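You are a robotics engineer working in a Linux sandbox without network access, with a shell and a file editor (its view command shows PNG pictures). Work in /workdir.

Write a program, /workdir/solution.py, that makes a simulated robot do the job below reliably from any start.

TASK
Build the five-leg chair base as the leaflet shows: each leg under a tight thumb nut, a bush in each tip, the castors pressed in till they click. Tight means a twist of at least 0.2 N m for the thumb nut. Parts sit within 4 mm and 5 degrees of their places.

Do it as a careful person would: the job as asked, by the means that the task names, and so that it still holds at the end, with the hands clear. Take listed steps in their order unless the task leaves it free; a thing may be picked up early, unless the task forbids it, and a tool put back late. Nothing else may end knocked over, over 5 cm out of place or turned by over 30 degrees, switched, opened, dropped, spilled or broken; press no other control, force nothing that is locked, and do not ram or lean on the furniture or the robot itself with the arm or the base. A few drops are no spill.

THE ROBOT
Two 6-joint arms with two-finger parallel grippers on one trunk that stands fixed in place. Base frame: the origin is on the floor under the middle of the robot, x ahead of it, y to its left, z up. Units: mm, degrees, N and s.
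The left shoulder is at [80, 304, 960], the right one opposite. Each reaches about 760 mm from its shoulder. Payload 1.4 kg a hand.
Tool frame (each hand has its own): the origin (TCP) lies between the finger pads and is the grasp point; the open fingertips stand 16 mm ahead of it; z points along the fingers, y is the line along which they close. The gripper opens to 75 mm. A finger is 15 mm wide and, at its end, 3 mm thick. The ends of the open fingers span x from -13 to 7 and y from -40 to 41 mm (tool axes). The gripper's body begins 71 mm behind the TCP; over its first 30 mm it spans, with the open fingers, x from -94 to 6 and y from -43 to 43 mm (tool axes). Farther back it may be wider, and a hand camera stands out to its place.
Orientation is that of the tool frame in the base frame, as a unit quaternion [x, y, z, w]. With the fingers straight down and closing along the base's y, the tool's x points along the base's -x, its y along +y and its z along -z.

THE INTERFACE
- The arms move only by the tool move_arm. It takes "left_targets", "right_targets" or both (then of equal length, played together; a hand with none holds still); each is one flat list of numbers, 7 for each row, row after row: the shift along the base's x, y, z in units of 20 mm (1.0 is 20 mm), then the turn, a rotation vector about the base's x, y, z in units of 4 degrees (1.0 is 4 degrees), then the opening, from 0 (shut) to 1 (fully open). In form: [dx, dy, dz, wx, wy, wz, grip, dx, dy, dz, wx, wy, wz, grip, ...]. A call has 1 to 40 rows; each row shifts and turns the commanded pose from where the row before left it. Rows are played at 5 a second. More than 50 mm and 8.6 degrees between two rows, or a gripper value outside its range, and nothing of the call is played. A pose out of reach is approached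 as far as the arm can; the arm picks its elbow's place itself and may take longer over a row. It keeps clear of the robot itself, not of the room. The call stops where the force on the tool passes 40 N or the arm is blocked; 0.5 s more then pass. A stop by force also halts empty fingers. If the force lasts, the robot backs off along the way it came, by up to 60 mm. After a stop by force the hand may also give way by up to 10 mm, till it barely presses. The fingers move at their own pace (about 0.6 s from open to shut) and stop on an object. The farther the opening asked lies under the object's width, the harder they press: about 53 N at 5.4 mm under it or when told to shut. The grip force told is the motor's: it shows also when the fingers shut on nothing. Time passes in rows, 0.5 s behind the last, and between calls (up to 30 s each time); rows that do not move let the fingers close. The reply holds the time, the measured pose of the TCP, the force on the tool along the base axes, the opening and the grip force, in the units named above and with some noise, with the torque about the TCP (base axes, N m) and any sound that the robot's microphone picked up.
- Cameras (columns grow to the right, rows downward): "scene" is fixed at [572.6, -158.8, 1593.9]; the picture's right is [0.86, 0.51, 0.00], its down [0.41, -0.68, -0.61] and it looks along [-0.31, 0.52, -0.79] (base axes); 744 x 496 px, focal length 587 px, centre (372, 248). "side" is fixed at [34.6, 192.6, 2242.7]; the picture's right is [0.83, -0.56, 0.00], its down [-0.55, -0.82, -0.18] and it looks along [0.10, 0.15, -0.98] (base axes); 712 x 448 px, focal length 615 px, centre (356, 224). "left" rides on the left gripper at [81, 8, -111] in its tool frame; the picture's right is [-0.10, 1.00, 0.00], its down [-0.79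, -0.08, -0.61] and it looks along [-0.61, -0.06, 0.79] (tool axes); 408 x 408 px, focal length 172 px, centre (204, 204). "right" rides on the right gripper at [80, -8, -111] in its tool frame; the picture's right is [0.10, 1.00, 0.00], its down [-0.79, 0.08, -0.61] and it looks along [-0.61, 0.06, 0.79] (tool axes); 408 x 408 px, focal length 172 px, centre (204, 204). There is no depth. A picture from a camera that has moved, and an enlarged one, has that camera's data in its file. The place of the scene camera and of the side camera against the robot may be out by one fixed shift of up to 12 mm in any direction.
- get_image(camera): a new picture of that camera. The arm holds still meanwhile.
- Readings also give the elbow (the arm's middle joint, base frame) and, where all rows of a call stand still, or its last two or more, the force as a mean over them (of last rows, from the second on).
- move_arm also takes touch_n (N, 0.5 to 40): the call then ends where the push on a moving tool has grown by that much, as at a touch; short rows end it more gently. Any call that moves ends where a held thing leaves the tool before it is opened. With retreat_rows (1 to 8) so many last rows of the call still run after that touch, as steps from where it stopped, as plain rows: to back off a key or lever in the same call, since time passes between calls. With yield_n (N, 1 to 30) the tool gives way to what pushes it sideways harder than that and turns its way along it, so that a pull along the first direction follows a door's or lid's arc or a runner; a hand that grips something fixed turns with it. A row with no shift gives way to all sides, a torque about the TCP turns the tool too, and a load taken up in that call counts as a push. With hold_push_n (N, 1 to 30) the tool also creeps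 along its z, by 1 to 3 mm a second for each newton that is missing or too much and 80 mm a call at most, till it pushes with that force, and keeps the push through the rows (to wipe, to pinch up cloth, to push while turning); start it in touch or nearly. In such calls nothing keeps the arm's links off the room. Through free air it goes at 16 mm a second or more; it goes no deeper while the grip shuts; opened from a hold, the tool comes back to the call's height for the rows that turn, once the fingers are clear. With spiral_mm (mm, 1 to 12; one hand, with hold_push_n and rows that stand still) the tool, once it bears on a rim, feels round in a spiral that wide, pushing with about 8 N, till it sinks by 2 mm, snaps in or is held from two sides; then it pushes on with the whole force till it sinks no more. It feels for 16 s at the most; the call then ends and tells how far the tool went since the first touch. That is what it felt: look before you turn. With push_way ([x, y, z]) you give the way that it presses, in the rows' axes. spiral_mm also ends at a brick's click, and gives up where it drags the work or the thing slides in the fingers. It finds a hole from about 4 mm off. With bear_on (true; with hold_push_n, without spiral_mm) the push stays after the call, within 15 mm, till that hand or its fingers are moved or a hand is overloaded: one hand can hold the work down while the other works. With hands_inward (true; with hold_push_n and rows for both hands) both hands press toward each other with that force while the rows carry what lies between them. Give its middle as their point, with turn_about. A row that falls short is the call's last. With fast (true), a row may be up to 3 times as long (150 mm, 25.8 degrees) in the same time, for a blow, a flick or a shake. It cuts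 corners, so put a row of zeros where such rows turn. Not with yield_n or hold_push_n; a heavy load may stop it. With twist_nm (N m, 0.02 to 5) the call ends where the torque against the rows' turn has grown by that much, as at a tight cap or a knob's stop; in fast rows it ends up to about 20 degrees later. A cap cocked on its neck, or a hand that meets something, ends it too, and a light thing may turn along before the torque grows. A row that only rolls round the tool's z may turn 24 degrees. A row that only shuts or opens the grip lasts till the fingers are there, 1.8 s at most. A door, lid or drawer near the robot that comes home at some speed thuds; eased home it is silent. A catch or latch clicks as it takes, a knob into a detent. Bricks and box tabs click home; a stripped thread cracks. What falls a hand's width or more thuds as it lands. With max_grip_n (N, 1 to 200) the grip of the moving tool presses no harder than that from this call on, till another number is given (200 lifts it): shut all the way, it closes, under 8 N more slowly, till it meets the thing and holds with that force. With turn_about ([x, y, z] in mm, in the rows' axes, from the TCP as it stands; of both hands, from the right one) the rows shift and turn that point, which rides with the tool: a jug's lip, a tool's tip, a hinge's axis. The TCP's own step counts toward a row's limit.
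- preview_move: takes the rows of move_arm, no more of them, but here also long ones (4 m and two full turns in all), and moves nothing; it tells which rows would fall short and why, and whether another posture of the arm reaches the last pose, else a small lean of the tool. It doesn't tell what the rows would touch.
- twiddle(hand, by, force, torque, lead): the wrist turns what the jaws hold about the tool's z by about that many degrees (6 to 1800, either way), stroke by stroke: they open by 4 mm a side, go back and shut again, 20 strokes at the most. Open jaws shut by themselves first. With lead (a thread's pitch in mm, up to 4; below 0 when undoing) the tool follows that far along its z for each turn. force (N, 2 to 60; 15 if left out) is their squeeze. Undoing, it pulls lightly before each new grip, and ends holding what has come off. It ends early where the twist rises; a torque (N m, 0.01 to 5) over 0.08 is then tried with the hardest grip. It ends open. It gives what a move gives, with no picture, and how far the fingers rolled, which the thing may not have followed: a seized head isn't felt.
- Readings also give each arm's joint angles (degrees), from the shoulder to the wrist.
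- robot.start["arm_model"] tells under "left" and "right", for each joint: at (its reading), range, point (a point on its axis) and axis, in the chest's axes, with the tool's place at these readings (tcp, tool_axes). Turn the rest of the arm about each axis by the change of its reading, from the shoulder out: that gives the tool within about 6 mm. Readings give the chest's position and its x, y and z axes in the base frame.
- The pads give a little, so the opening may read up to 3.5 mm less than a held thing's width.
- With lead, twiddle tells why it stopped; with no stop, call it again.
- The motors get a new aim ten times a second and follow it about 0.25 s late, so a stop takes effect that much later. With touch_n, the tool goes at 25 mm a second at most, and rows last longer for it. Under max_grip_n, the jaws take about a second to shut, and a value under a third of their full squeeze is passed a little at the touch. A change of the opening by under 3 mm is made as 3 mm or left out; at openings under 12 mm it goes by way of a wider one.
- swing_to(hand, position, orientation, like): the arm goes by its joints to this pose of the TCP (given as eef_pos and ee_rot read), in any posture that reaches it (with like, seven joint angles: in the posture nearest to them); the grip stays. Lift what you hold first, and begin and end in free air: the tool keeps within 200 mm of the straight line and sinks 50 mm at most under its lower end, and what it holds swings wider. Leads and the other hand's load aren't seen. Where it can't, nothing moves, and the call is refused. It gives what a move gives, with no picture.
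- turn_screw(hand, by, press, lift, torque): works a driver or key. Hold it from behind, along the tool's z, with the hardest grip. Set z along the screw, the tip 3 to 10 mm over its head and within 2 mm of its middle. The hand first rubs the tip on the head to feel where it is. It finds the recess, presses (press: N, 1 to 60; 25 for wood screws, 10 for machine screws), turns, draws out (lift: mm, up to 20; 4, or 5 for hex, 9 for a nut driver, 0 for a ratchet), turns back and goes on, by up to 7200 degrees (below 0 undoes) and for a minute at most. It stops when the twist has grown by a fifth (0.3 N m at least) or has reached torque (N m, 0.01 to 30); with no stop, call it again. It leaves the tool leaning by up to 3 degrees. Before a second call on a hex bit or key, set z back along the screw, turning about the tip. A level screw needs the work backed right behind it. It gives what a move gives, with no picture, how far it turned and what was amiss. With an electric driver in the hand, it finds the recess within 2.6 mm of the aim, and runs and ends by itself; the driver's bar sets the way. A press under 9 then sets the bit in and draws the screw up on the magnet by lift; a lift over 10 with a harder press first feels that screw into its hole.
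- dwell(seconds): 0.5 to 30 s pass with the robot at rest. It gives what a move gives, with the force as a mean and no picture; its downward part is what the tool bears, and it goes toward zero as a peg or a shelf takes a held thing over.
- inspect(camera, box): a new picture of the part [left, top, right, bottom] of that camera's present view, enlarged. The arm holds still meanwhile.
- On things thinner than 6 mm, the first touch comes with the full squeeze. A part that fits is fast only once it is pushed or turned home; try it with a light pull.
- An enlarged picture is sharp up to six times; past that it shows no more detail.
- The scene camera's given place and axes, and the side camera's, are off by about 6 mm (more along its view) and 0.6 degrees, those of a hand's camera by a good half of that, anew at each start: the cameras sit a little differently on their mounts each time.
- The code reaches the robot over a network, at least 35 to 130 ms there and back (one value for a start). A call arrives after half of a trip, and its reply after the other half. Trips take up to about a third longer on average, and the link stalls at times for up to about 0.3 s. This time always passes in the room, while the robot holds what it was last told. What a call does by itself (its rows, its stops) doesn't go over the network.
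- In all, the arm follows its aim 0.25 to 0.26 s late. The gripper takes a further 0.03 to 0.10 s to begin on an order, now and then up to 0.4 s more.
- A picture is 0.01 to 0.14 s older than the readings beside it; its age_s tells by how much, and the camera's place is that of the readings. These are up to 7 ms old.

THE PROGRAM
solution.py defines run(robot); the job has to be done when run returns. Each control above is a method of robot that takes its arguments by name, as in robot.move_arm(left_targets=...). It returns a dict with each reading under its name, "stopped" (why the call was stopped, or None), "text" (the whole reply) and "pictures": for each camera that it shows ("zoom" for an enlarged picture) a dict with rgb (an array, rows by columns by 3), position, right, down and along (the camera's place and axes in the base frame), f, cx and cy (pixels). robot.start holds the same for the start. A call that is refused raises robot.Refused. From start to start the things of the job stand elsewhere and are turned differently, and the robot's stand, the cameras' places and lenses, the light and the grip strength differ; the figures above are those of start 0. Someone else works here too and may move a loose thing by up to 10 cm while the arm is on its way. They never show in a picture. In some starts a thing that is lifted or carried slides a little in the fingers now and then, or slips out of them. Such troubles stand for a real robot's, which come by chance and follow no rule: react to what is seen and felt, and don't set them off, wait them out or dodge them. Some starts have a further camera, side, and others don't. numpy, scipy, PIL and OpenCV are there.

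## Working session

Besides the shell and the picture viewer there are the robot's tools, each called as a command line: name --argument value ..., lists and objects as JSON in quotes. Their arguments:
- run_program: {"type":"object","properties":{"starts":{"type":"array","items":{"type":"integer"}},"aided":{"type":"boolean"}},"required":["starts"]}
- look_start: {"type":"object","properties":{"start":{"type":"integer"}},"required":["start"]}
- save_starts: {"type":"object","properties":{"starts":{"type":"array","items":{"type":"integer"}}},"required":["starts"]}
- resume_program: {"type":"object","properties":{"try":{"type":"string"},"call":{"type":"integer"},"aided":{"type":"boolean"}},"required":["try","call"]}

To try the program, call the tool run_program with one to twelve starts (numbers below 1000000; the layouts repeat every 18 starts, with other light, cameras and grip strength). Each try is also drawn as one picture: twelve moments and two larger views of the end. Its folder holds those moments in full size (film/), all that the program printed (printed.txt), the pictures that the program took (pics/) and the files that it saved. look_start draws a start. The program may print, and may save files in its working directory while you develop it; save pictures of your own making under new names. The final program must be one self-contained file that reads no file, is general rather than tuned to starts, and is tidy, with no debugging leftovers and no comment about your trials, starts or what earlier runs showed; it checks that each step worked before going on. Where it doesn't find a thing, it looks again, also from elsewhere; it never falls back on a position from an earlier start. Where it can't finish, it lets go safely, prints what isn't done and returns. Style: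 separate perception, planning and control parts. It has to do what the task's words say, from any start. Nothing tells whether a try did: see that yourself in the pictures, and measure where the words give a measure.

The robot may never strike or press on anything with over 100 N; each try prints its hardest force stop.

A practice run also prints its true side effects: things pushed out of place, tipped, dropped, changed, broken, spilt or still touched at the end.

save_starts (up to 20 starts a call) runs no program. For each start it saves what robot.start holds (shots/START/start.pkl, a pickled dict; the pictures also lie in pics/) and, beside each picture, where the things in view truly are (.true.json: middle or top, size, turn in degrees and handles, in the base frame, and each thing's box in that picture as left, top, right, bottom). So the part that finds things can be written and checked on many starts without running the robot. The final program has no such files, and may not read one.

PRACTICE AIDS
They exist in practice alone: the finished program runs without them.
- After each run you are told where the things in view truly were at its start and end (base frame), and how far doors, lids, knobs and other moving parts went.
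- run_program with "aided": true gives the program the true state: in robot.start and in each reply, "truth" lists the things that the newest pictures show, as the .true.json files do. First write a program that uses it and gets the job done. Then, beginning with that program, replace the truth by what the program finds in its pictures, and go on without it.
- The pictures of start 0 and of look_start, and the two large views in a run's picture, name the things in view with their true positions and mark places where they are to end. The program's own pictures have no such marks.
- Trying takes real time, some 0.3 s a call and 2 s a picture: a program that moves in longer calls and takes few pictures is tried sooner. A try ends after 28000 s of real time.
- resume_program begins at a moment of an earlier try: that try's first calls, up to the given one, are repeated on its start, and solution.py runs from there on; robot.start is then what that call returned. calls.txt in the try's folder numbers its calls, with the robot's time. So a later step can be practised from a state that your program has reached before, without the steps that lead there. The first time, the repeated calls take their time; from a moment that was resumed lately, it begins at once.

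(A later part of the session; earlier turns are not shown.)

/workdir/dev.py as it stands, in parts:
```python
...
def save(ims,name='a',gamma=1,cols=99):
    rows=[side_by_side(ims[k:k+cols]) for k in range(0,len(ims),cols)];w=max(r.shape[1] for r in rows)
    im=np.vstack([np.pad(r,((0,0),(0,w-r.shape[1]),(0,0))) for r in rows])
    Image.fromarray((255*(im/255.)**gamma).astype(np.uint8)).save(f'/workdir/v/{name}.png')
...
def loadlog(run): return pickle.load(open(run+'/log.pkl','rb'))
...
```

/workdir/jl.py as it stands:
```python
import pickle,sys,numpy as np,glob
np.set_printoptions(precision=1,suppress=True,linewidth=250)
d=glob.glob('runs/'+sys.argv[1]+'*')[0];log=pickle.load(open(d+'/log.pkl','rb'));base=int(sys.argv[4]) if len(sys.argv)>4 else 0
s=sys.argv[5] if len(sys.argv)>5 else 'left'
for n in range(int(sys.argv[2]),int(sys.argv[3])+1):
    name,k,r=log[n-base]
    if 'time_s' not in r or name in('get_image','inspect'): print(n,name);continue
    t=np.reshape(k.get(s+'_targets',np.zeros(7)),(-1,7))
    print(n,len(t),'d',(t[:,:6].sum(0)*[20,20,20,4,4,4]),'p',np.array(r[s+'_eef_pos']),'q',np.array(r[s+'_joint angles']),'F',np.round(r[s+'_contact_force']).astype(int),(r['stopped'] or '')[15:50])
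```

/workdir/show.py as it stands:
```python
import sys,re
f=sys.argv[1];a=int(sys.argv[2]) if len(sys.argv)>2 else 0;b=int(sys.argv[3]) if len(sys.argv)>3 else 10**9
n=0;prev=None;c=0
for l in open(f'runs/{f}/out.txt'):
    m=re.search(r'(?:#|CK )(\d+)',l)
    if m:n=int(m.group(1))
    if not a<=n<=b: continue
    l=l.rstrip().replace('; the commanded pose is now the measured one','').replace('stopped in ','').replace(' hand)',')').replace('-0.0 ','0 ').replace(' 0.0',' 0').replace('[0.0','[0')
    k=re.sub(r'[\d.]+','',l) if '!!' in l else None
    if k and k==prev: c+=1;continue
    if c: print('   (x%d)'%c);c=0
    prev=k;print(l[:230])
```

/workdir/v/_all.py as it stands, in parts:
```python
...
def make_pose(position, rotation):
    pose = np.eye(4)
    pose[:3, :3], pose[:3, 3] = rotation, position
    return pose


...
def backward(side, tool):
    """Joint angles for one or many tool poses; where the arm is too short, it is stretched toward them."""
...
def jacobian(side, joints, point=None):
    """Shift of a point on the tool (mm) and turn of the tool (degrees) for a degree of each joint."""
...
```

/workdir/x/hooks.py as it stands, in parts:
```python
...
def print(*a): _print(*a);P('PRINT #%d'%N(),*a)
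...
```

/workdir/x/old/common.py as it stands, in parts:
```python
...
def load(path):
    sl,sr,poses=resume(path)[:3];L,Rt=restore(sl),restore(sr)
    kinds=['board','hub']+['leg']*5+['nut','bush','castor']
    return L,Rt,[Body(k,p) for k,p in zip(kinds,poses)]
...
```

View /workdir/runs/032_start2/o0852_held.jpg

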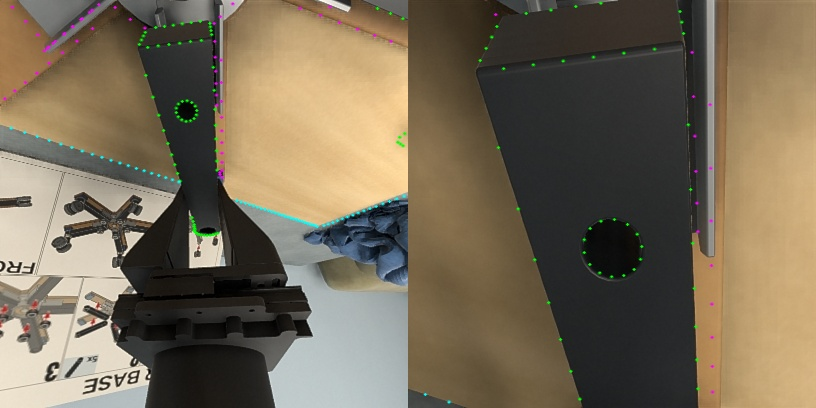

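```bash
cd /workdir && python jl.py 032_start2 506 523 | cut -c1-150; python jl.py 032_start2 780 791 | cut -c1-150; python show.py 032_start4 0 700 | grep -v '^  held\|^CK\|blocked\|(x' | cut -c1-170 | head -70
```

```text
506 inspect
507 3 d [ 3.3 -2.3  0.1 -0.7 -0.7  0. ] p [459.2  75.9 835.7] q [23.4 44.4  0.  76.4 57.2 88.9 91.4] F [ 2 -1 -2] 
508 3 d [ 1.   3.  -1.2  1.  -0.3  0.1] p [458.4  74.4 836.2] q [23.4 44.4  0.  76.4 57.2 88.4 91.4] F [ 0  0 -2] 
509 3 d [-0.8 -1.5  0.5 -0.5  0.2 -0.1] p [458.1  73.4 836.3] q [23.5 44.4  0.  76.4 57.2 88.2 91.4] F [ 2 -1 -2] 
510 5 d [ -5.8   1.4 -20.4   0.9   2.5  -0.1] p [456.2  74.4 828.6] q [23.4 45.3  0.  76.5 57.1 88.1 91.4] F [-3  1  1] 
511 3 d [ 2.8  0.6  9.4 -0.5 -2.7 -0.2] p [456.2  74.9 822.5] q [23.5 45.2  0.  78.1 55.  88.5 91.3] F [ 8 -4 -3] 
512 3 d [ -7.9   4.7 -32.    1.8   2.8  -0.1] p [455.8  75.6 816.4] q [23.5 45.4  0.  79.2 53.5 88.5 91.2] F [-3  1  5] 
513 3 d [-0.2  0.4 -5.  -0.1 -0.2 -0. ] p [455.9  75.6 816.1] q [23.5 45.5  0.  79.3 53.4 88.6 91.2] F [ 1 -2  8] 
514 3 d [ 0.1 -0.  -0.3  0.  -0.  -0. ] p [455.9  75.6 816. ] q [23.5 45.5  0.  79.3 53.4 88.6 91.2] F [ 0 -1  8] 
515 3 d [-0.  -0.  -0.1  0.  -0.  -0. ] p [455.9  75.7 816. ] q [23.5 45.5  0.  79.3 53.4 88.6 91.2] F [ 0 -1  7] 
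516 3 d [0.  0.1 0.  0.  0.  0. ] p [455.9  75.7 815.9] q [23.5 45.5  0.  79.3 53.4 88.7 91.2] F [ 0 -1  8] 
517 3 d [-0.  -0.  -0.1  0.  -0.  -0. ] p [455.9  75.7 815.9] q [23.5 45.5  0.  79.3 53.4 88.7 91.2] F [ 1 -1  8] 
518 3 d [0. 0. 0. 0. 0. 0.] p [456.1  75.6 815.8] q [23.5 45.5  0.  79.3 53.4 88.7 91.2] F [-1  0  7] 
519 3 d [ 0.1 -0.1 -0.1  0.  -0.  -0. ] p [456.1  75.6 815.8] q [23.5 45.5  0.  79.3 53.3 88.7 91.2] F [1 0 7] 
520 3 d [ 0. -0. -0. -0. -0. -0.] p [456.1  75.6 815.7] q [23.5 45.5  0.  79.3 53.3 88.7 91.2] F [ 1 -1  7] 
521 1 d [0. 0. 0. 0. 0. 0.] p [456.1  75.1 817.2] q [23.6 45.3  0.  79.2 53.5 88.7 91.2] F [ 1  0 -1] 
522 9 d [ 2.7 -0.5 66.2 -0.6 -1.5 -0.1] p [454.2  75.4 865.8] q [23.6 42.1  0.  73.3 63.1 88.7 91.2] F [ 0  0 -6] 
523 40 d [-129.1  475.4  -56.9    9.2    4.1  -67. ] p [329.7 545.5 821.1] q [-38.7  34.6   0.   96.2  48.   89.1 -35.9] F [ 8  4 -3] 
780 get_image
781 inspect
782 5 d [ -7.4   2.7 -36.   -0.2   4.4  -0.2] p [599.3 275.5 826.5] q [  4.1  58.1   0.   53.2  49.4 103.2  34.3] F [-8  0  0] 
783 3 d [ -5.9   2.  -19.7  -0.1   1.3  -0. ] p [599.5 277.1 815.6] q [  3.9  58.4   0.   55.1  47.1 103.1  34.3] F [ 4 -1  5] 
784 3 d [ 3.7  0.7 -7.  -0.1 -0.9  0. ] p [599.7 277.3 815.1] q [  3.8  58.5   0.   55.1  47.  103.   34.2] F [ 0 -1  6] 
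785 3 d [ 0.1  0.1 -0.5 -0.   0.  -0.1] p [599.5 277.2 815. ] q [  3.8  58.5   0.   55.1  46.9 102.9  34.2] F [-1  0  6] 
786 3 d [-0.1 -0.1 -0.1 -0.   0.  -0. ] p [599.5 277.1 815. ] q [  3.8  58.5   0.   55.1  46.9 102.9  34.2] F [ 0 -1  6] 
787 3 d [ 0.  -0.1 -0.  -0.  -0.  -0. ] p [599.6 277.1 814.9] q [  3.8  58.5   0.   55.1  46.9 102.9  34.2] F [-1  0  6] 
788 3 d [ 0.1 -0.  -0.1 -0.  -0.   0. ] p [599.6 277.1 814.8] q [  3.8  58.5   0.   55.1  46.9 102.8  34.2] F [-1  0  6] 
789 3 d [-0.   0.  -0.1 -0.   0.  -0. ] p [599.6 277.1 814.8] q [  3.8  58.5   0.   55.1  46.9 102.8  34.1] F [0 0 6] 
790 3 d [-0.   0.   0.   0.   0.  -0.1] p [599.6 277.1 814.8] q [  3.8  58.5   0.   55.1  46.9 102.7  34.1] F [-2  0  6] 
791 3 d [ 0.   0.  -0.  -0.1  0.  -0. ] p [599.6 277.1 814.7] q [  3.8  58.5   0.   55.1  46.9 102.7  34.1] F [0 0 6] 
survey #108 8 missing [-1, 0, 0, -1] weak ['castor [ 711 -178  767] t120 75/0.62', 'castor [770 398 765] t125 38/0.51']
  lower #116 [1.2 1.0 3.1 -0.2 -0.3 0.2]
hub [-57.0 11.0 -0.0] [-0.3 1.2 0 0 0 0.1] 4/502 11/499 11/498 11/497 13/496 14/495 14/494 14/493 14/492 15/490 3/494 2/495 1/495 2/494 2/495 2/494 2/495 2/494 2/494 1/49
  lower #167 [-1.7 0 -1.0 0.3 0.7 -0.0]
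hub [-56.5 10.7 -0.0] [-0.5 -0.1 0 0 0 -0.0] 2/499 11/496 12/495 12/493 12/492 13/491 14/489 15/488 2/494 2/493 2/493 1/493 3/492 2/493 2/492 1/492 1/492 3/491 1/492 2/49
  lower #219 [-1.2 0.2 -2.1 -0.7 0.8 -0.0]
hub [-56.0 10.7 -0.0] [-1.8 0.9 0 0 0 -0.2] 3/497 11/495 12/494 13/493 13/492 14/491 14/489 15/488 15/487 0/493 2/493 1/492 1/492 1/492 3/491 2/492 2/491 2/492 3/491 3/49
  lower #270 [-0.6 0.4 0 0 0.6 -0.2]
hub [-54.2 10.2 -0.0] [-0.2 -0.1 0 0 0 0] 2/496 11/493 10/492 12/491 13/490 13/489 14/488 14/486 1/491 1/490 2/491 1/490 2/490 2/490 2/490 2/489 2/489 2/489 2/489 2/489 2
MOVE Pick leg [551 557 750] t0 77/0.68 c2 l t10 J5+11 J6-111 el63 op43
  recheck #319 True [-0.3 -0.6 0 0 0 -0.0] cam[3.8 -1.6 -0.1 -0.2 -0.3 -0.1] leg 0.95[-0.3 -0.6 0 -0.0]
  lower #331 [0.8 9.4 -2.2 9.9 -3.6 -0.6]
  take True w24.7/24.9 [-9.9 -0.2 -4.3 -0.1 -9.2 0.4]
  dest 4 [478. 101. 765.] t0 l t19 J5+18 J6-68 el64
  !! move_arm #336 row 12 (left): the held thing left the tool []
PRINT #336 trouble: the left arm stopped: row 12 (left): the held thing left the tool
survey #348 1 missing [1, 0, 0, -1] weak ['castor [ 711 -178  767] t120 75/0.62', 'castor [770 398 765] t125 38/0.51', 'leg [614 558 750] t0 101/0.62', 'leg [421 557 750]
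MOVE Pick leg [421 557 750] t0 73/0.62 c4 l t0 J5+1 J6+50 el86 op43
  recheck #351 True [1.6 0.1 0 0 0 -1.8] cam[3.6 -3.6 -0.8 -0.6 0 -0.1] leg 0.90[1.6 0.1 0 -1.8]
PRINT #352 trouble: the hand met something on its way down
survey #364 1 missing [1, 0, 0, -1] weak ['castor [ 711 -178  767] t120 75/0.62', 'castor [770 398 765] t125 38/0.51', 'leg [614 558 750] t0 101/0.62']
MOVE Pick leg [359 557 750] t0 86/0.63 c4 l t0 J5+1 J6+42 el101 op43
  recheck #367 True [-0.2 0.1 0 0 0 -0.2] cam[4.2 -3.1 -1.6 -0.4 0 -0.1] leg 0.93[-0.2 0.1 0 -0.2]
  lower #371 [-0.3 1.8 -0.4 0 0 0.4]
  take True w24.7/24.9 [2.4 -0.1 -0.5 0.2 -0.9 0.4]
  dest 4 [478. 101. 765.] t0 l t1 J5-0 J6+94 el82
  enter #403 True 0 h29.0 [-1.0 0.6 28.5 0.7 0.9 -0.2] F [-3.7 1.4 0.7]
  sink #412 False h17.0 [-0.8 1.0 16.4 0.6 0.2 -0.2] F [-0.7 -1.6 7.4]
PRINT #412 trouble: the leg does not sink into its channel
  dest None [380.  94. 739.] t0 l t1 J5-0 J6-79 el106
  lower #425 [-0.1 -0.4 1.2 -0.2 0 -0.1]
  recheck #430 True [0.8 1.4 0 0 0 0.2] cam[1.1 0.5 0.2 -0.1 -0.1 0.1] leg 0.95[0.8 1.4 0 0.2]
survey #439 1 missing [1, 0, 0, -1] weak ['castor [ 711 -178  767] t120 75/0.62', 'castor [770 398 765] t125 38/0.51', 'leg [614 558 750] t0 101/0.62']
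MOVE Pick leg [381  95 751] t0 106/0.69 c1 l t0 J5+0 J6+86 el109 op43
  recheck #442 True [-0.2 -0.2 0 0 0 -0.1] cam[2.7 0.9 -0.4 0 0.1 -0.1] leg 0.98[-0.2 -0.2 0 -0.1]
  lower #444 [-0.3 2.1 -1.3 0.4 0.6 0.3]
  take True w24.7/24.9 [1.5 0.1 -0.7 0 0.4 -0.1]
  dest 4 [478. 102. 765.] t0 l t0 J5+0 J6-75 el75
  enter #470 True 0 h25.8 [-0.6 0.6 26.1 0.3 1.8 0.1] F [-1.9 1.3 0.8]
  sink #473 True h-1.0 [-1.5 0.4 -0.5 -0.1 1.1 -0.3] F [0.2 -1.7 4.7]
  verify #478 leg 4 cam[1.2 -0.4 0.3 -0.1 -0.2 0] hub 0.95[-0.1 -0.3 0 0] leg 0.90[-0.4 0.6 0 -0.2] legyaw -0.26
MOVE Pick leg [423 557 750] t0 111/0.70 c5 l t0 J5+1 J6+52 el92 op43
  recheck #482 True [-0.6 -0.1 0 0 0 -0.0] cam[3.2 -1.9 -1.6 -0.7 -0.1 0] leg 0.92[-0.6 -0.1 0 -0.0]
  lower #486 [1.7 0.7 4.8 0.5 -0.4 -0.3]
  take True w24.5/24.9 [1.2 0.3 6.4 -0.3 1.4 -0.5]
  dest 2 [478. 327. 765.] t0 l t1 J5-1 J6-77 el98
  enter #519 False 0 h33.0 [2.8 -0.8 32.9 0 -0.3 -0.1] F [4.0 0.1 4.0]
  enter #539 True 0 h25.1 [-0.3 0.7 25.3 0 0.1 0.3] F [4.8 -0.6 -1.0]
  sink #542 True h0.0 [-0.1 0 -0.2 -0.2 0.2 0.4] F [4.0 0.2 5.7]
  verify #547 leg 2 cam[0.6 -0.1 0 -0.1 -0.1 -0.1] hub 0.94[-0.1 0.7 0 0] leg 0.90[-0.5 -0.3 0.1 0.2] legyaw 0.22
MOVE Pick leg [614 558 750] t0 101/0.62 c17 l t40 J5+39 J6+68 el24 op43
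  recheck #550 False [9.9 -11.9 0 0 0 -0.1] cam[1.2 -0.5 0.7 -0.1 0 -0.0] leg 0.27[9.9 -11.9 0 -0.1]
PRINT #550 trouble: the leg is not where it was
survey #562 1 missing [-1, 0, 0, -1] weak ['castor [ 711 -178  767] t120 75/0.62', 'castor [770 398 765] t125 38/0.51']
MOVE Pick leg [486 557 750] t0 104/0.72 c4 l t0 J5+1 J6+54 el63 op43
  recheck #565 True [-0.9 -0.4 0 0 0 -0.2] cam[1.5 -3.1 0.1 -0.9 -0.2 -0.1] leg 0.93[-0.9 -0.4 0 -0.2]
  lower #568 [0.4 -0.3 -2.0 -0.6 0.4 -0.1]
  take True w24.7/24.9 [0.2 0.2 -3.7 0.2 -2.4 -0.1]
  dest 3 [396. 215. 765.] t0 l t2 J5+0 J6+14 el107
  enter #595 True 0 h27.0 [-0.5 0.5 28.4 0.2 1.1 -0.1] F [-7.0 2.1 -0.2]
  sink #604 True h2.1 [0.2 0.8 2.4 0 0.3 -0.1] F [6.7 -2.3 5.2]
  verify #609 leg 3 cam[0.6 -0.4 -1.1 -0.1 -0.2 0] hub 0.91[0.1 -0.4 0 0] leg 0.85[-0.3 0.5 0.1 -0.4] legyaw -0.45
MOVE Pick leg [602 468 750] t0 113/0.64 c16 l t10 J5+11 J6-103 el38 op43
  recheck #612 True [1.9 -0.5 0 0 0 0.3] cam[-0.9 -1.7 -0.8 -0.2 0 -0.1] leg 0.95[1.9 -0.5 0 0.3]
PRINT #613 trouble: the hand met something on its way down
  !! move_arm #616 row 9 (left): the force on the tool passed its limit at 40 N (the readings are from after the stop) []
PRINT #616 gave up the left arm stopped: row 9 (left): the force on the tool passed its limit at 40 N (the readings are from after the stop)
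PRINT #617 not done: 2 of the five leg parts
PRINT #617 not done: 5 of the five nut parts
PRINT #617 not done: 5 of the five bush parts
```

```bash
cd /workdir && python jl.py 032_start4 349 355 | cut -c1-170; python jl.py 032_start4 610 617 | cut -c1-190; python jl.py 032_start4 483 488 | cut -c1-170;  python jl.py 032_start2 1105 1121 | cut -c1-170
```

```text
349 15 d [ -86.9  165.6 -157.7  -22.3   -6.8   66.3] p [404.1 543.2 808.4] q [-39.5  44.1   0.   82.8  50.1  90.9  49.9] F [2 1 5] 
350 get_image
351 inspect
352 8 d [ -7.5   6.2 -31.2   1.6   1.2  -2.6] p [402.8 545.4 805.1] q [-40.2  44.3   0.   83.5  48.5  89.6  47.1] F [ 2  2 17] 
353 1 d [0. 0. 0. 0. 0. 0.] p [403.4 544.1 807.8] q [-40.1  43.9   0.   83.4  49.   89.3  47.2] F [-4 -3  1] 
354 3 d [ 0.6 -1.3  2.7 -0.2 -0.2  0. ] p [404.3 545.1 808.5] q [-40.1  43.9   0.   83.3  48.8  89.2  47.2] F [-3 -2  1] 
355 9 d [ 6.   0.3 64.6  1.1 -1.5  0.1] p [406.  542.8 855.2] q [-39.8  40.4   0.   78.2  57.6  89.3  47.6] F [-1  1 -3] 
610 27 d [208.2 279.2 -40.9  13.9  15.4 -88.4] p [588.7 477.4 809.8] q [ -11.1   71.1    0.    34.3   69.3  100.5 -103. ] F [2 0 2] 
611 get_image
612 inspect
613 8 d [  9.4   1.1 -22.7   0.7  -1.3  -0.4] p [597.5 479.4 787.3] q [ -11.    74.4    0.    33.3   65.8  101.  -103.1] F [-6 -1  1] 
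614 1 d [0. 0. 0. 0. 0. 0.] p [598.2 480.8 787.7] q [ -11.1   74.5    0.    33.    65.8  100.9 -103.1] F [-10  -2   0] 
615 3 d [ 0.7  1.4  0.4 -0.1 -0.3  0.2] p [599.7 481.6 793. ] q [ -11.2   74.6    0.    31.6   66.7  100.9 -103.1] F [6 1 1] 
616 9 d [-0.3  1.  71.5  0.3 -1.7  0.1] p [587.7 478.6 815.7] q [ -11.1   73.8    0.    27.7   74.3  100.9 -103.1] F [12  3 -2] 9 (left hand): the force on the too
617 33 d [-415.2   16.4  204.3  -10.6  -22.5  143.1] p [ 181.5  501.3 1038.2] q [-55.4  -3.7   0.   94.1  82.5  94.2  -2.7] F [4 1 4] 
483 7 d [ -3.9   2.  -27.9   0.6   0.2   0.6] p [400.  513.5 777. ] q [-36.3  43.2   0.   92.5  41.3  91.8  51.3] F [-1 -2  4] 
484 3 d [ 6.8  0.  13.4  0.2 -1.5 -1. ] p [402.6 514.7 777.8] q [-36.2  43.    0.   92.4  40.7  91.9  51.2] F [2 1 0] 
485 3 d [ 2.6  1.2  0.8  0.5 -0.5 -0.2] p [403.2 515.8 777.8] q [-36.2  43.    0.   92.4  40.5  92.1  51.2] F [3 2 0] 
486 5 d [ -5.5  -3.4 -15.4  -1.    1.8   0. ] p [402.7 515.1 776.1] q [-36.1  43.2   0.   92.5  40.4  92.1  51.2] F [-3 -2  4] 
487 3 d [ 5.6  3.8 13.7  1.2 -1.7 -0. ] p [402.4 514.7 776.1] q [-36.1  43.2   0.   92.5  40.6  92.   51.2] F [-1 -2  1] 
488 9 d [ 5.9 -0.1 45.3  0.7 -1.2 -0.1] p [401.  511.4 804.7] q [-35.9  40.1   0.   90.7  46.1  92.   51.3] F [ 0  0 -4] 
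1105 inspect
1106 4 d [-10.4   0.1 -29.1   1.4   2.8  -2.6] p [593.4 132.3 833.5] q [ 13.8  44.7   0.   84.5   9.9  71.9 -22.7] F [-4  1  2] 
1107 get_image
1108 inspect
1109 10 d [-10.   16.2 -31.1  -1.4   4.8  -4.6] p [592.5 144.2 827.6] q [ 10.8  46.7   0.   81.7  14.1  64.6 -27.3] F [-11   1   7] 
1110 4 d [14.5 -4.  43.  -1.2 -5.   0.6] p [593.2 143.5 830.5] q [ 10.9  46.4   0.   81.5  14.2  64.6 -27.3] F [ 8 -1 -1] 
1111 4 d [-26.8  27.1 -40.4   0.1   1.6  -1.1] p [579.8 163.8 817.2] q [  8.2  43.7   0.   91.4   5.7  61.4 -30. ] F [ 1 -1  4] 
1112 4 d [-24.1  21.9 -38.3  -1.    0.8  -1.1] p [576.4 166.  806.8] q [  6.5  43.8   0.   97.8  -4.6  55.4 -32.6] F [ 5 -5  9] 
1113 3 d [-3.   1.6 -7.1 -3.4 -4.2 -3.3] p [575.3 166.3 810.7] q [  6.   42.6   0.  101.3 -10.1  53.9 -33.2] F [  5 -10  17] 
1114 3 d [-1.   0.4  3.6 -1.  -2.9 -0.9] p [573.3 166.1 817.3] q [  5.8  41.3   0.  104.2 -14.2  52.7 -33.2] F [ 4 -9 19] 
1115 3 d [-1.7  0.1  6.  -1.  -2.2 -0.5] p [571.8 166.4 823.1] q [  5.5  40.2   0.  106.4 -17.5  51.7 -32.9] F [  3 -10  18] 
1116 3 d [-1.3  0.5  5.4 -1.  -1.7 -0.3] p [568.8 166.  829.7] q [  5.   39.1   0.  108.7 -20.9  49.7 -32.6] F [  3 -10  19] 
1117 3 d [-2.6 -0.1  6.4 -1.5 -1.7 -0.8] p [564.2 164.8 836.7] q [  4.4  38.1   0.  110.8 -23.9  47.  -32.6] F [  1 -10  20] 
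1118 3 d [-5.9 -0.8  5.6 -1.8 -1.1 -1.5] p [558.  163.7 843.7] q [  3.7  37.3   0.  112.8 -26.7  43.6 -32.6] F [  1 -10  19] 
1119 3 d [-7.2 -0.9  6.  -2.2 -0.9 -1.9] p [551.  162.3 851.1] q [  2.8  36.5   0.  114.5 -29.1  39.6 -32.8] F [ 2 -9 19] 
1120 3 d [-6.  -1.2  8.1 -2.4 -1.6 -2.4] p [541.8 161.1 858.4] q [  2.   35.7   0.  116.3 -31.5  35.1 -33.4] F [  1 -11  18] 
1121 1 d [0. 0. 0. 0. 0. 0.] p [541.8 158.  862.2] q [  2.2  35.4   0.  116.2 -31.5  34.8 -33. ] F [-3 -1  3] 
```

View /workdir/runs/032_start4/film.png

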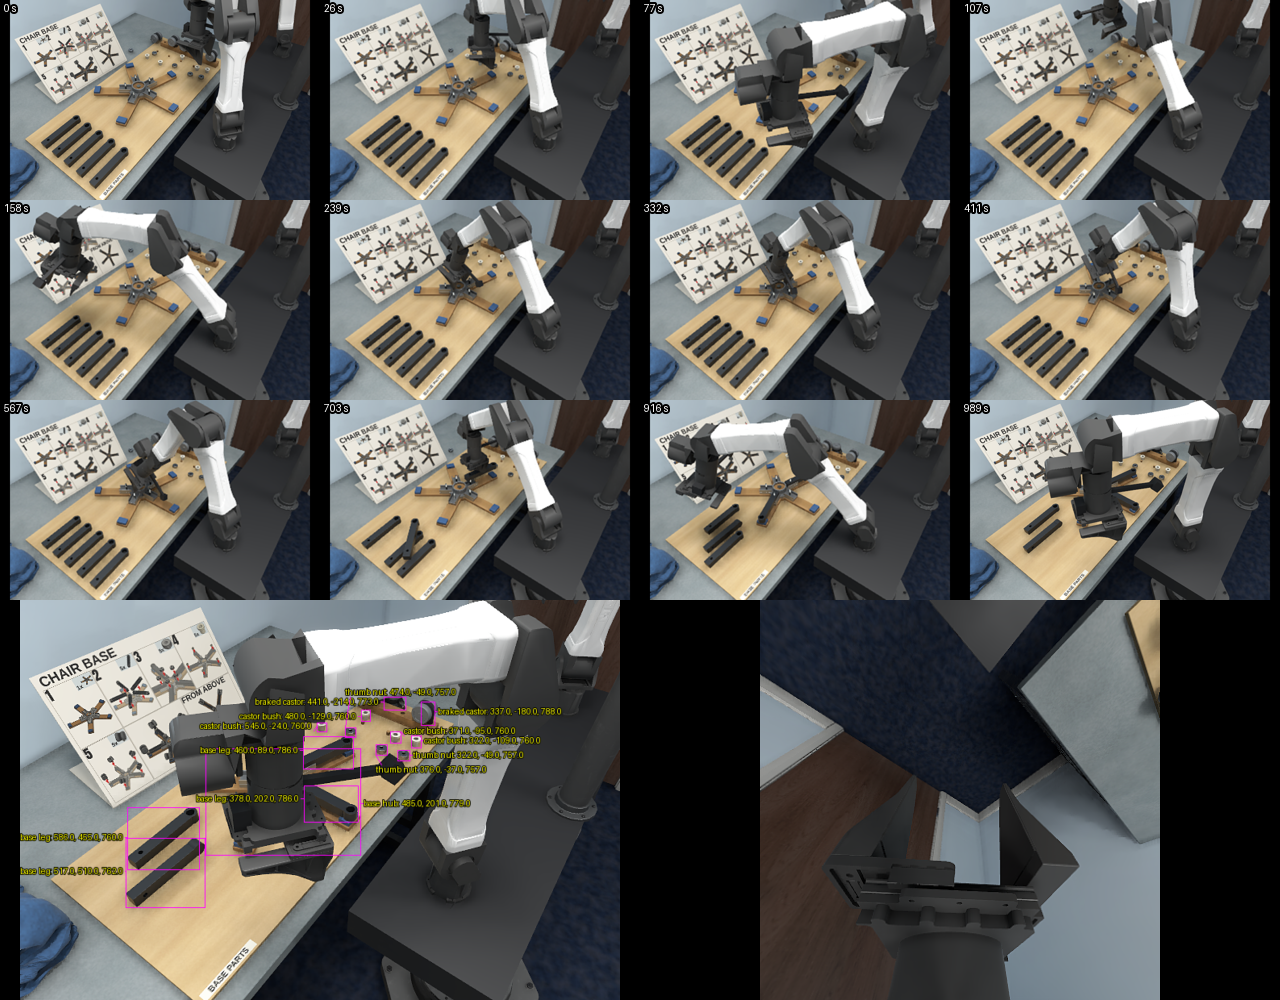

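```bash
cd /workdir && python - <<'E'
from PIL import Image
im=Image.open('runs/023_start4/film.png');print(im.size)
im.crop((0,600,760,1000)).resize((1140,600)).save('v/f.png')
E
python - <<'E'
import json,glob
for s in range(18):
    f=glob.glob(f'/workdir/shots/{s}/pics/*scene*.true.json')+glob.glob(f'/workdir/shots/{s+18}/pics/*scene*.true.json')+glob.glob(f'/workdir/shots/{s}/pics/*.true.json')
    o=None
    for g in f:
        T=json.load(open(g));T=T if isinstance(T,list) else T.get('things',T)
        for t in T:
            if 'hub' in t['name']: o=t
    print(s,o and (o['centre'],o['yaw']),end='; ')
print(o)
E
grep -n "def shoulder" -A4 m/*.py; sed -n '/^def finger_points/,/^def hand_hulls/p' m/20_models.py
```

```text
(1280, 1000)
0 ([241.0, 523.0, 779.0], -45.0); 1 ([490.0, 200.0, 779.0], -90.0); 2 ([490.0, 200.0, 779.0], -90.0); 3 ([490.0, 200.0, 779.0], -90.0); 4 ([490.0, 200.0, 779.0], -90.0); 5 ([490.0, 200.0, 779.0], -90.0); 6 ([490.0, 250.0, 779.0], -90.0); 7 ([490.0, 250.0, 779.0], -90.0); 8 ([490.0, 200.0, 779.0], -90.0); 9 ([490.0, 200.0, 779.0], -90.0); 10 ([490.0, 250.0, 779.0], -90.0); 11 ([490.0, 200.0, 779.0], -90.0); 12 ([480.0, 208.0, 779.0], -89.0); 13 ([490.0, 200.0, 779.0], -90.0); 14 ([490.0, 200.0, 779.0], -90.0); 15 ([490.0, 200.0, 779.0], -90.0); 16 ([540.0, 150.0, 779.0], -90.0); 17 ([392.0, 252.0, 779.0], 3.0); {'name': 'base hub', 'centre': [392.0, 252.0, 779.0], 'size': [394.0, 375.0, 60.0], 'yaw': 3.0, 'tilt': 0, 'foot_top_z': [749.0, 809.0], 'box': [169, 31, 396, 237]}
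m/20_models.py:271:def shoulder(side):
m/20_models.py-272-    return np.array([60.0, -300.0 * MIRROR[side], 960.0])
m/20_models.py-273-
m/20_models.py-274-
m/20_models.py-275-def link_poses(side, joints):
def finger_points(opening):
    """Points on the fingers' ends, close enough together to test for collisions (tool frame)."""
    levels = np.array([16, 10, 3, -4, -12, -20, -28])
    heels, thicknesses = (np.interp(-levels, -np.array(FINGER_PROFILE)[:, 0], np.array(FINGER_PROFILE)[:, k])
                          for k in (1, 2))
    return np.array([(x, side * (opening / 2 + y), z) for z, heel, thickness in zip(levels, heels, thicknesses)
                     for x in np.linspace(FINGER_FRONT, heel, int((FINGER_FRONT - heel) / 14) + 2)
                     for y in (0, thickness) for side in (-1, 1)])


def hand_points(side, opening):
    """Points on the rest of the hand and round its camera (tool frame)."""
    fingers = [(x, way * (opening / 2 + y), z) for z, heel, thickness in FINGER_PROFILE[2:4]
               for x in np.linspace(FINGER_FRONT, heel, 4) for y in (0, thickness) for way in (-1, 1)]
    body = itertools.product((-94, -60, -27, 7), (-46, 0, 46), (-66, -100))
    wrist = itertools.product((-85, -3), (-40, 40), (-150, -200))
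    ball = unit(np.array([way for way in itertools.product((-1, 0, 1), repeat=3) if any(way)], float))
    return np.r_[fingers, list(body), list(wrist), [80, -8 * MIRROR[side], -111] + 15 * ball, [[45, 0, -111]]]


def arm_hulls(links):
    """Boxes round the links and the hand (corner points in the base frame)."""
    boxes = [(1, (-50, 50), (-50, 50), (-50, 310)), (2, (-105, 45), (-50, 50), (-40, 290)),
             (3, (-95, 45), (-45, 45), (0, 115)), (6, (-105, 10), (-70, 70), (-170, 16)),
             (6, (0, 105), (-30, 30), (-150, -95))]
    return [transform(links[link], list(itertools.product(*ranges))) for link, *ranges in boxes]
```

View /workdir/v/f.png

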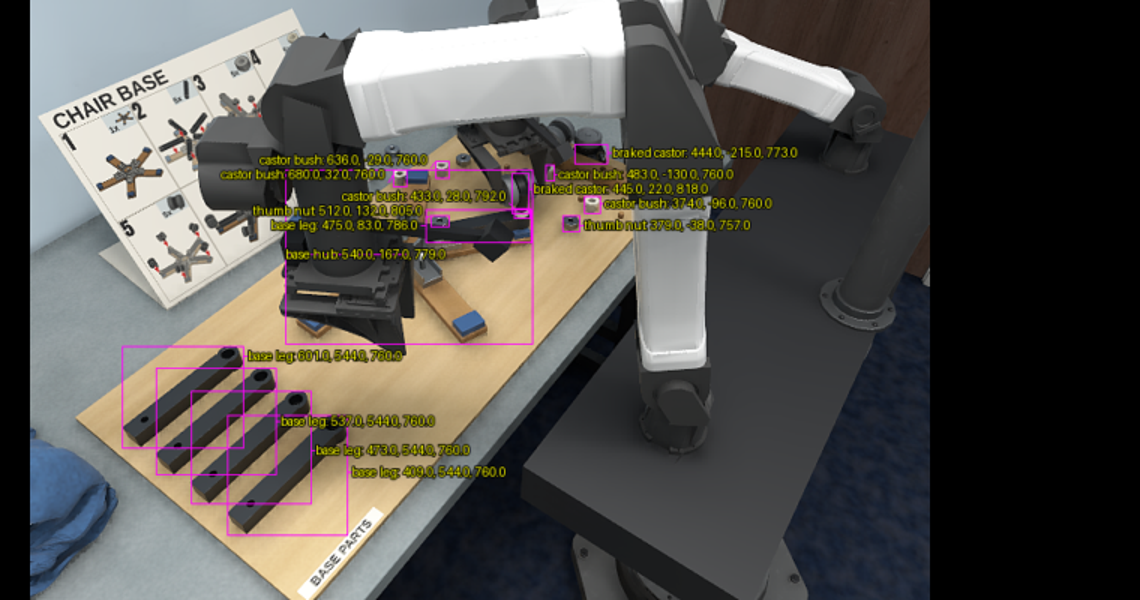

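```bash
cd /workdir && sed -n '/^JOINT_LOW/,/^def within_limits/p' m/20_models.py | head -90; cat dev.py | head -30
```

```text
JOINT_LOW = np.array([-145.0, -85.0, 23.0, -87.0, 4.0, -117.0])     # the elbow is kept a little bent
JOINT_HIGH = np.array([145.0, 116.0, 172.0, 87.0, 176.0, 117.0])
UPPER_ARM, FOREARM, WRIST_LINK = 264.0, (-60.0, 245.0), 74.0
WRIST_TO_TCP = np.array([44.0, 0.0, 166.3])
FINGERTIP = 16.0
FULL_OPENING = 75.0
FINGERS_DOWN = turn_y(180)


def shoulder(side):
    return np.array([60.0, -300.0 * MIRROR[side], 960.0])


def link_poses(side, joints):
    """Poses of the six links and of the tool for one or many sets of joint angles."""
    q, mirror = np.moveaxis(np.asarray(joints, float), -1, 0), MIRROR[side]
    steps = [shift(*shoulder(side)) @ turn_z(mirror * q[0]),
             shift(20) @ turn_y(q[1]),
             shift(z=UPPER_ARM) @ turn_y(q[2]),
             shift(FOREARM[0], 0, FOREARM[1]) @ turn_y(q[3]),
             shift(z=WRIST_LINK) @ turn_x(mirror * (q[4] - 90)),
             turn_z(mirror * q[5]),
             shift(*WRIST_TO_TCP)]
    return list(itertools.accumulate(steps, np.matmul))


def forward(side, joints):
    return link_poses(side, joints)[-1]


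def backward(side, tool):
    """Joint angles for one or many tool poses; where the arm is too short, it is stretched toward them."""
    mirror = MIRROR[side]
    wrist = transform(tool, -WRIST_TO_TCP) - shoulder(side)
    swing = heading(wrist)
    local = turn_z(-swing) @ tool
    lean = -np.degrees(np.arcsin(np.clip(local[..., 1, 2], -1, 1)))
    pitch = np.degrees(np.arctan2(local[..., 0, 2], local[..., 2, 2])) % 360
    roll = heading((inverse(turn_y(pitch) @ turn_x(lean)) @ local)[..., :3, 0])
    out = length(wrist[..., :2]) - 20 - WRIST_LINK * np.sin(np.radians(pitch))
    up = wrist[..., 2] - WRIST_LINK * np.cos(np.radians(pitch))
    forearm = np.hypot(*FOREARM)
    cos = (out ** 2 + up ** 2 - UPPER_ARM ** 2 - forearm ** 2) / (2 * UPPER_ARM * forearm)
    bend = np.arccos(np.clip(cos, -1, 1))
    lift = np.degrees(np.arctan2(out, up)
                      - np.arctan2(forearm * np.sin(bend), UPPER_ARM + forearm * np.cos(bend)))
    elbow = np.degrees(bend + np.arctan2(-FOREARM[0], FOREARM[1]))
    return np.stack([mirror * swing, lift, elbow, pitch - lift - elbow,
                     90 + mirror * lean, mirror * roll], -1)


def within_limits(joints):
import glob,pickle,numpy as np,cv2,os,json,sys
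from PIL import Image
_src=''.join(open(f).read() for f in sorted(glob.glob('/workdir/m/*.py')))+'\n'+open('/workdir/devrun.py').read()
_f='/workdir/v/_all.py';open(_f,'w').write(_src)
exec(compile(_src,_f,'exec'))
P=print
def save(ims,name='a',gamma=1,cols=99):
    rows=[side_by_side(ims[k:k+cols]) for k in range(0,len(ims),cols)];w=max(r.shape[1] for r in rows)
    im=np.vstack([np.pad(r,((0,0),(0,w-r.shape[1]),(0,0))) for r in rows])
    Image.fromarray((255*(im/255.)**gamma).astype(np.uint8)).save(f'/workdir/v/{name}.png')
def rundir(start,run='*'): return sorted(glob.glob(f'/workdir/runs/{run}_start{start}'))[-1]
def loadlog(run): return pickle.load(open(run+'/log.pkl','rb'))
def rd(f): return np.array(Image.open(f).convert('RGB'))
def truth_of(s):
    T={}
    for f in glob.glob(f'/workdir/shots/{s%18}/pics/*.true.json')+glob.glob(f'/workdir/shots/{s%18+18}/pics/*.true.json'):
        for t in json.load(open(f))['things']: T[(t['name'],tuple(t['centre']))]=t
    return list(T.values())
def start_of(s): return pickle.load(open(f'/workdir/shots/{s}/start.pkl','rb'))
_cams={}
def mkview(d):
    v=View(d,_cams.setdefault(d['pose'].tobytes(),Camera(d['pose'])));v.hidden=d['hidden'];return v
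def tiles_of(s):
    W,out=undump(sorted(glob.glob(f'/workdir/runs/*_start{s}/tiles.pkl'))[-1]);W.scene.settle();return W,out
```

```bash
cd /workdir && cat > cmd.py <<'E'
from dev import *
np.set_printoptions(precision=1,suppress=True,linewidth=250)
def commands(log,s='left'):
    r=log[0][2];C=make_pose(np.array(r[s+'_eef_pos']),Rotation.from_quat(r[s+'_ee_rot']).as_matrix());out=[C]
    for name,k,r in log[1:]:
        if name=='swing_to' and k['hand']==s and 'refused' not in r: C=make_pose(np.array(k['position']),Rotation.from_quat(k['orientation']).as_matrix())
        if name=='move_arm' and s+'_targets' in k and 'refused' not in r:
            for row in np.reshape(k[s+'_targets'],(-1,7)): C=make_pose(C[:3,3]+row[:3]*20,Rotation.from_rotvec(np.radians(row[3:6]*4)).as_matrix()@C[:3,:3])
        out.append(C)
        if r.get('stopped') and 'measured' in r['stopped']: C=make_pose(np.array(r[s+'_eef_pos']),Rotation.from_quat(r[s+'_ee_rot']).as_matrix())
    return out
if __name__=='__main__':
    log=loadlog(glob.glob('runs/'+sys.argv[1]+'*')[0]);s=sys.argv[4] if len(sys.argv)>4 else 'left';C=commands(log,s)
    for n in range(int(sys.argv[2]),int(sys.argv[3])+1):
        name,k,r=log[n]
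        if name not in('move_arm','swing_to'): continue
        q=np.delete(r[s+'_joint angles'],2);J=jacobian(s,q)
        tau=(J[:3].T@np.array(r[s+'_contact_force'])/1000+J[3:].T@np.array(r[s+'_moment'])/57.3*1)*57.3
        print(n,'q',q,'cmd-q',backward(s,C[n])-q,'tau',-tau,'F',np.array(r[s+'_contact_force']),'M',np.array(r[s+'_moment']))
E
OMP_NUM_THREADS=1 python cmd.py 032_start2 114 123; OMP_NUM_THREADS=1 python cmd.py 032_start4 610 616
```

```text
114 q [12.7 41.6 88.1 33.2 90.8  4.1] cmd-q [-0.1  1.4 -0.2  0.   0.2  0. ] tau [ 0.1  0.2 -0.7 -0.8 -0.   0. ] F [-3.1  0.8  1.7] M [0. 0. 0.]
115 q [12.7 41.6 88.1 33.3 90.9  4.1] cmd-q [-0.  -0.1 -0.1 -0.2  0.1 -0. ] tau [-0.3 -0.4 -0.2 -0.   0.1 -0. ] F [-0.2 -0.6 -1. ] M [ 0. -0.  0.]
116 q [12.9 39.4 92.3 29.1 91.2  4. ] cmd-q [ 0.  -0.4  1.9  4.8 -0.4  0.1] tau [-0.1  1.7  4.2  2.7 -0.3  0. ] F [11.9 -3.   0.1] M [0.4 0.2 0. ]
117 q [13.1 37.7 95.7 25.3 91.5  3.9] cmd-q [-0.   0.   2.5  6.4 -0.3  0.1] tau [-0.4  2.1  4.3  2.6 -0.1  0. ] F [11.  -3.5  1.3] M [0.3 0.2 0. ]
118 q [13.1 36.4 98.6 22.  91.7  3.8] cmd-q [ 0.1  0.4  3.   9.3 -0.3  0.1] tau [-0.2  2.1  4.7  2.9 -0.2  0. ] F [12.2 -3.5  0.7] M [0.4 0.1 0.1]
119 q [ 13.2  35.2 101.2  18.8  91.9   3.8] cmd-q [ 0.1  0.9  3.4 11.1 -0.5  0. ] tau [-0.2  2.8  5.5  3.1 -0.2  0. ] F [13.3 -3.6  2.1] M [0.4 0.2 0.1]
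120 q [ 13.3  34.4 103.1  16.6  92.1   3.7] cmd-q [ 0.1  1.2  3.5 12.1 -0.6  0.1] tau [-0.4  3.4  6.   3.3 -0.1  0. ] F [13.5 -4.1  3.2] M [0.3 0.1 0.1]
121 q [ 13.4  34.1 104.   15.5  92.1   3.7] cmd-q [ 0.   2.5  4.  12.6 -0.5  0. ] tau [-0.3  4.3  5.8  2.9 -0.1  0. ] F [10.7 -3.3  6.4] M [0.3 0.1 0. ]
122 q [ 13.4  33.7 105.3  14.3  92.3   3.6] cmd-q [-0.   3.   4.2 14.2 -0.4 -0. ] tau [-0.5  5.1  6.8  3.4 -0.1 -0. ] F [12.3 -4.2  7.5] M [0.3 0.1 0.1]
123 q [ 13.5  33.2 105.6  12.6  92.5   3.5] cmd-q [ 0.   3.6  5.6 16.3 -1.5  0.6] tau [ 0.1  0.8  1.   0.6  0.1 -0. ] F [ 1.5 -0.2  0.8] M [-0.1 -0.2 -0. ]
610 q [ -11.1   71.1   34.3   69.3  100.5 -103. ] cmd-q [ 0.   1.6  0.1 -0.4  1.  -0.5] tau [-0.4  1.6  1.2  0.6  0.   0.1] F [ 2.4 -0.1  2.5] M [-0.1  0.   0.1]
613 q [ -11.    74.4   33.3   65.8  101.  -103.1] cmd-q [ 0.1  1.6 -0.2 -0.4  0.9 -0.7] tau [ 0.6 -0.4 -1.2 -1.4 -0.1 -0.3] F [-6.  -1.1  1.3] M [-0.1  0.1  0.1]
614 q [ -11.1   74.5   33.    65.8  100.9 -103.1] cmd-q [-0.1  0.  -0.2  0.2  0.3 -0. ] tau [ 0.9 -1.4 -2.3 -2.2 -0.2 -0.5] F [-10.   -1.7   0.5] M [ 0. -0.  0.]
615 q [ -11.2   74.6   31.6   66.7  100.9 -103.1] cmd-q [-0.1  0.   0.9 -0.7  0.2 -0. ] tau [-0.4  1.5  1.6  1.3  0.   0.2] F [5.6 1.  1.1] M [-0.   0.1  0.1]
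616 q [ -11.1   73.8   27.7   74.3  100.9 -103.1] cmd-q [-0.3 -1.8 -6.   3.3  0.2 -0.1] tau [-0.6  0.6  2.1  2.7  0.2  0.5] F [12.2  2.9 -2.1] M [-0.   0.1  0. ]
```

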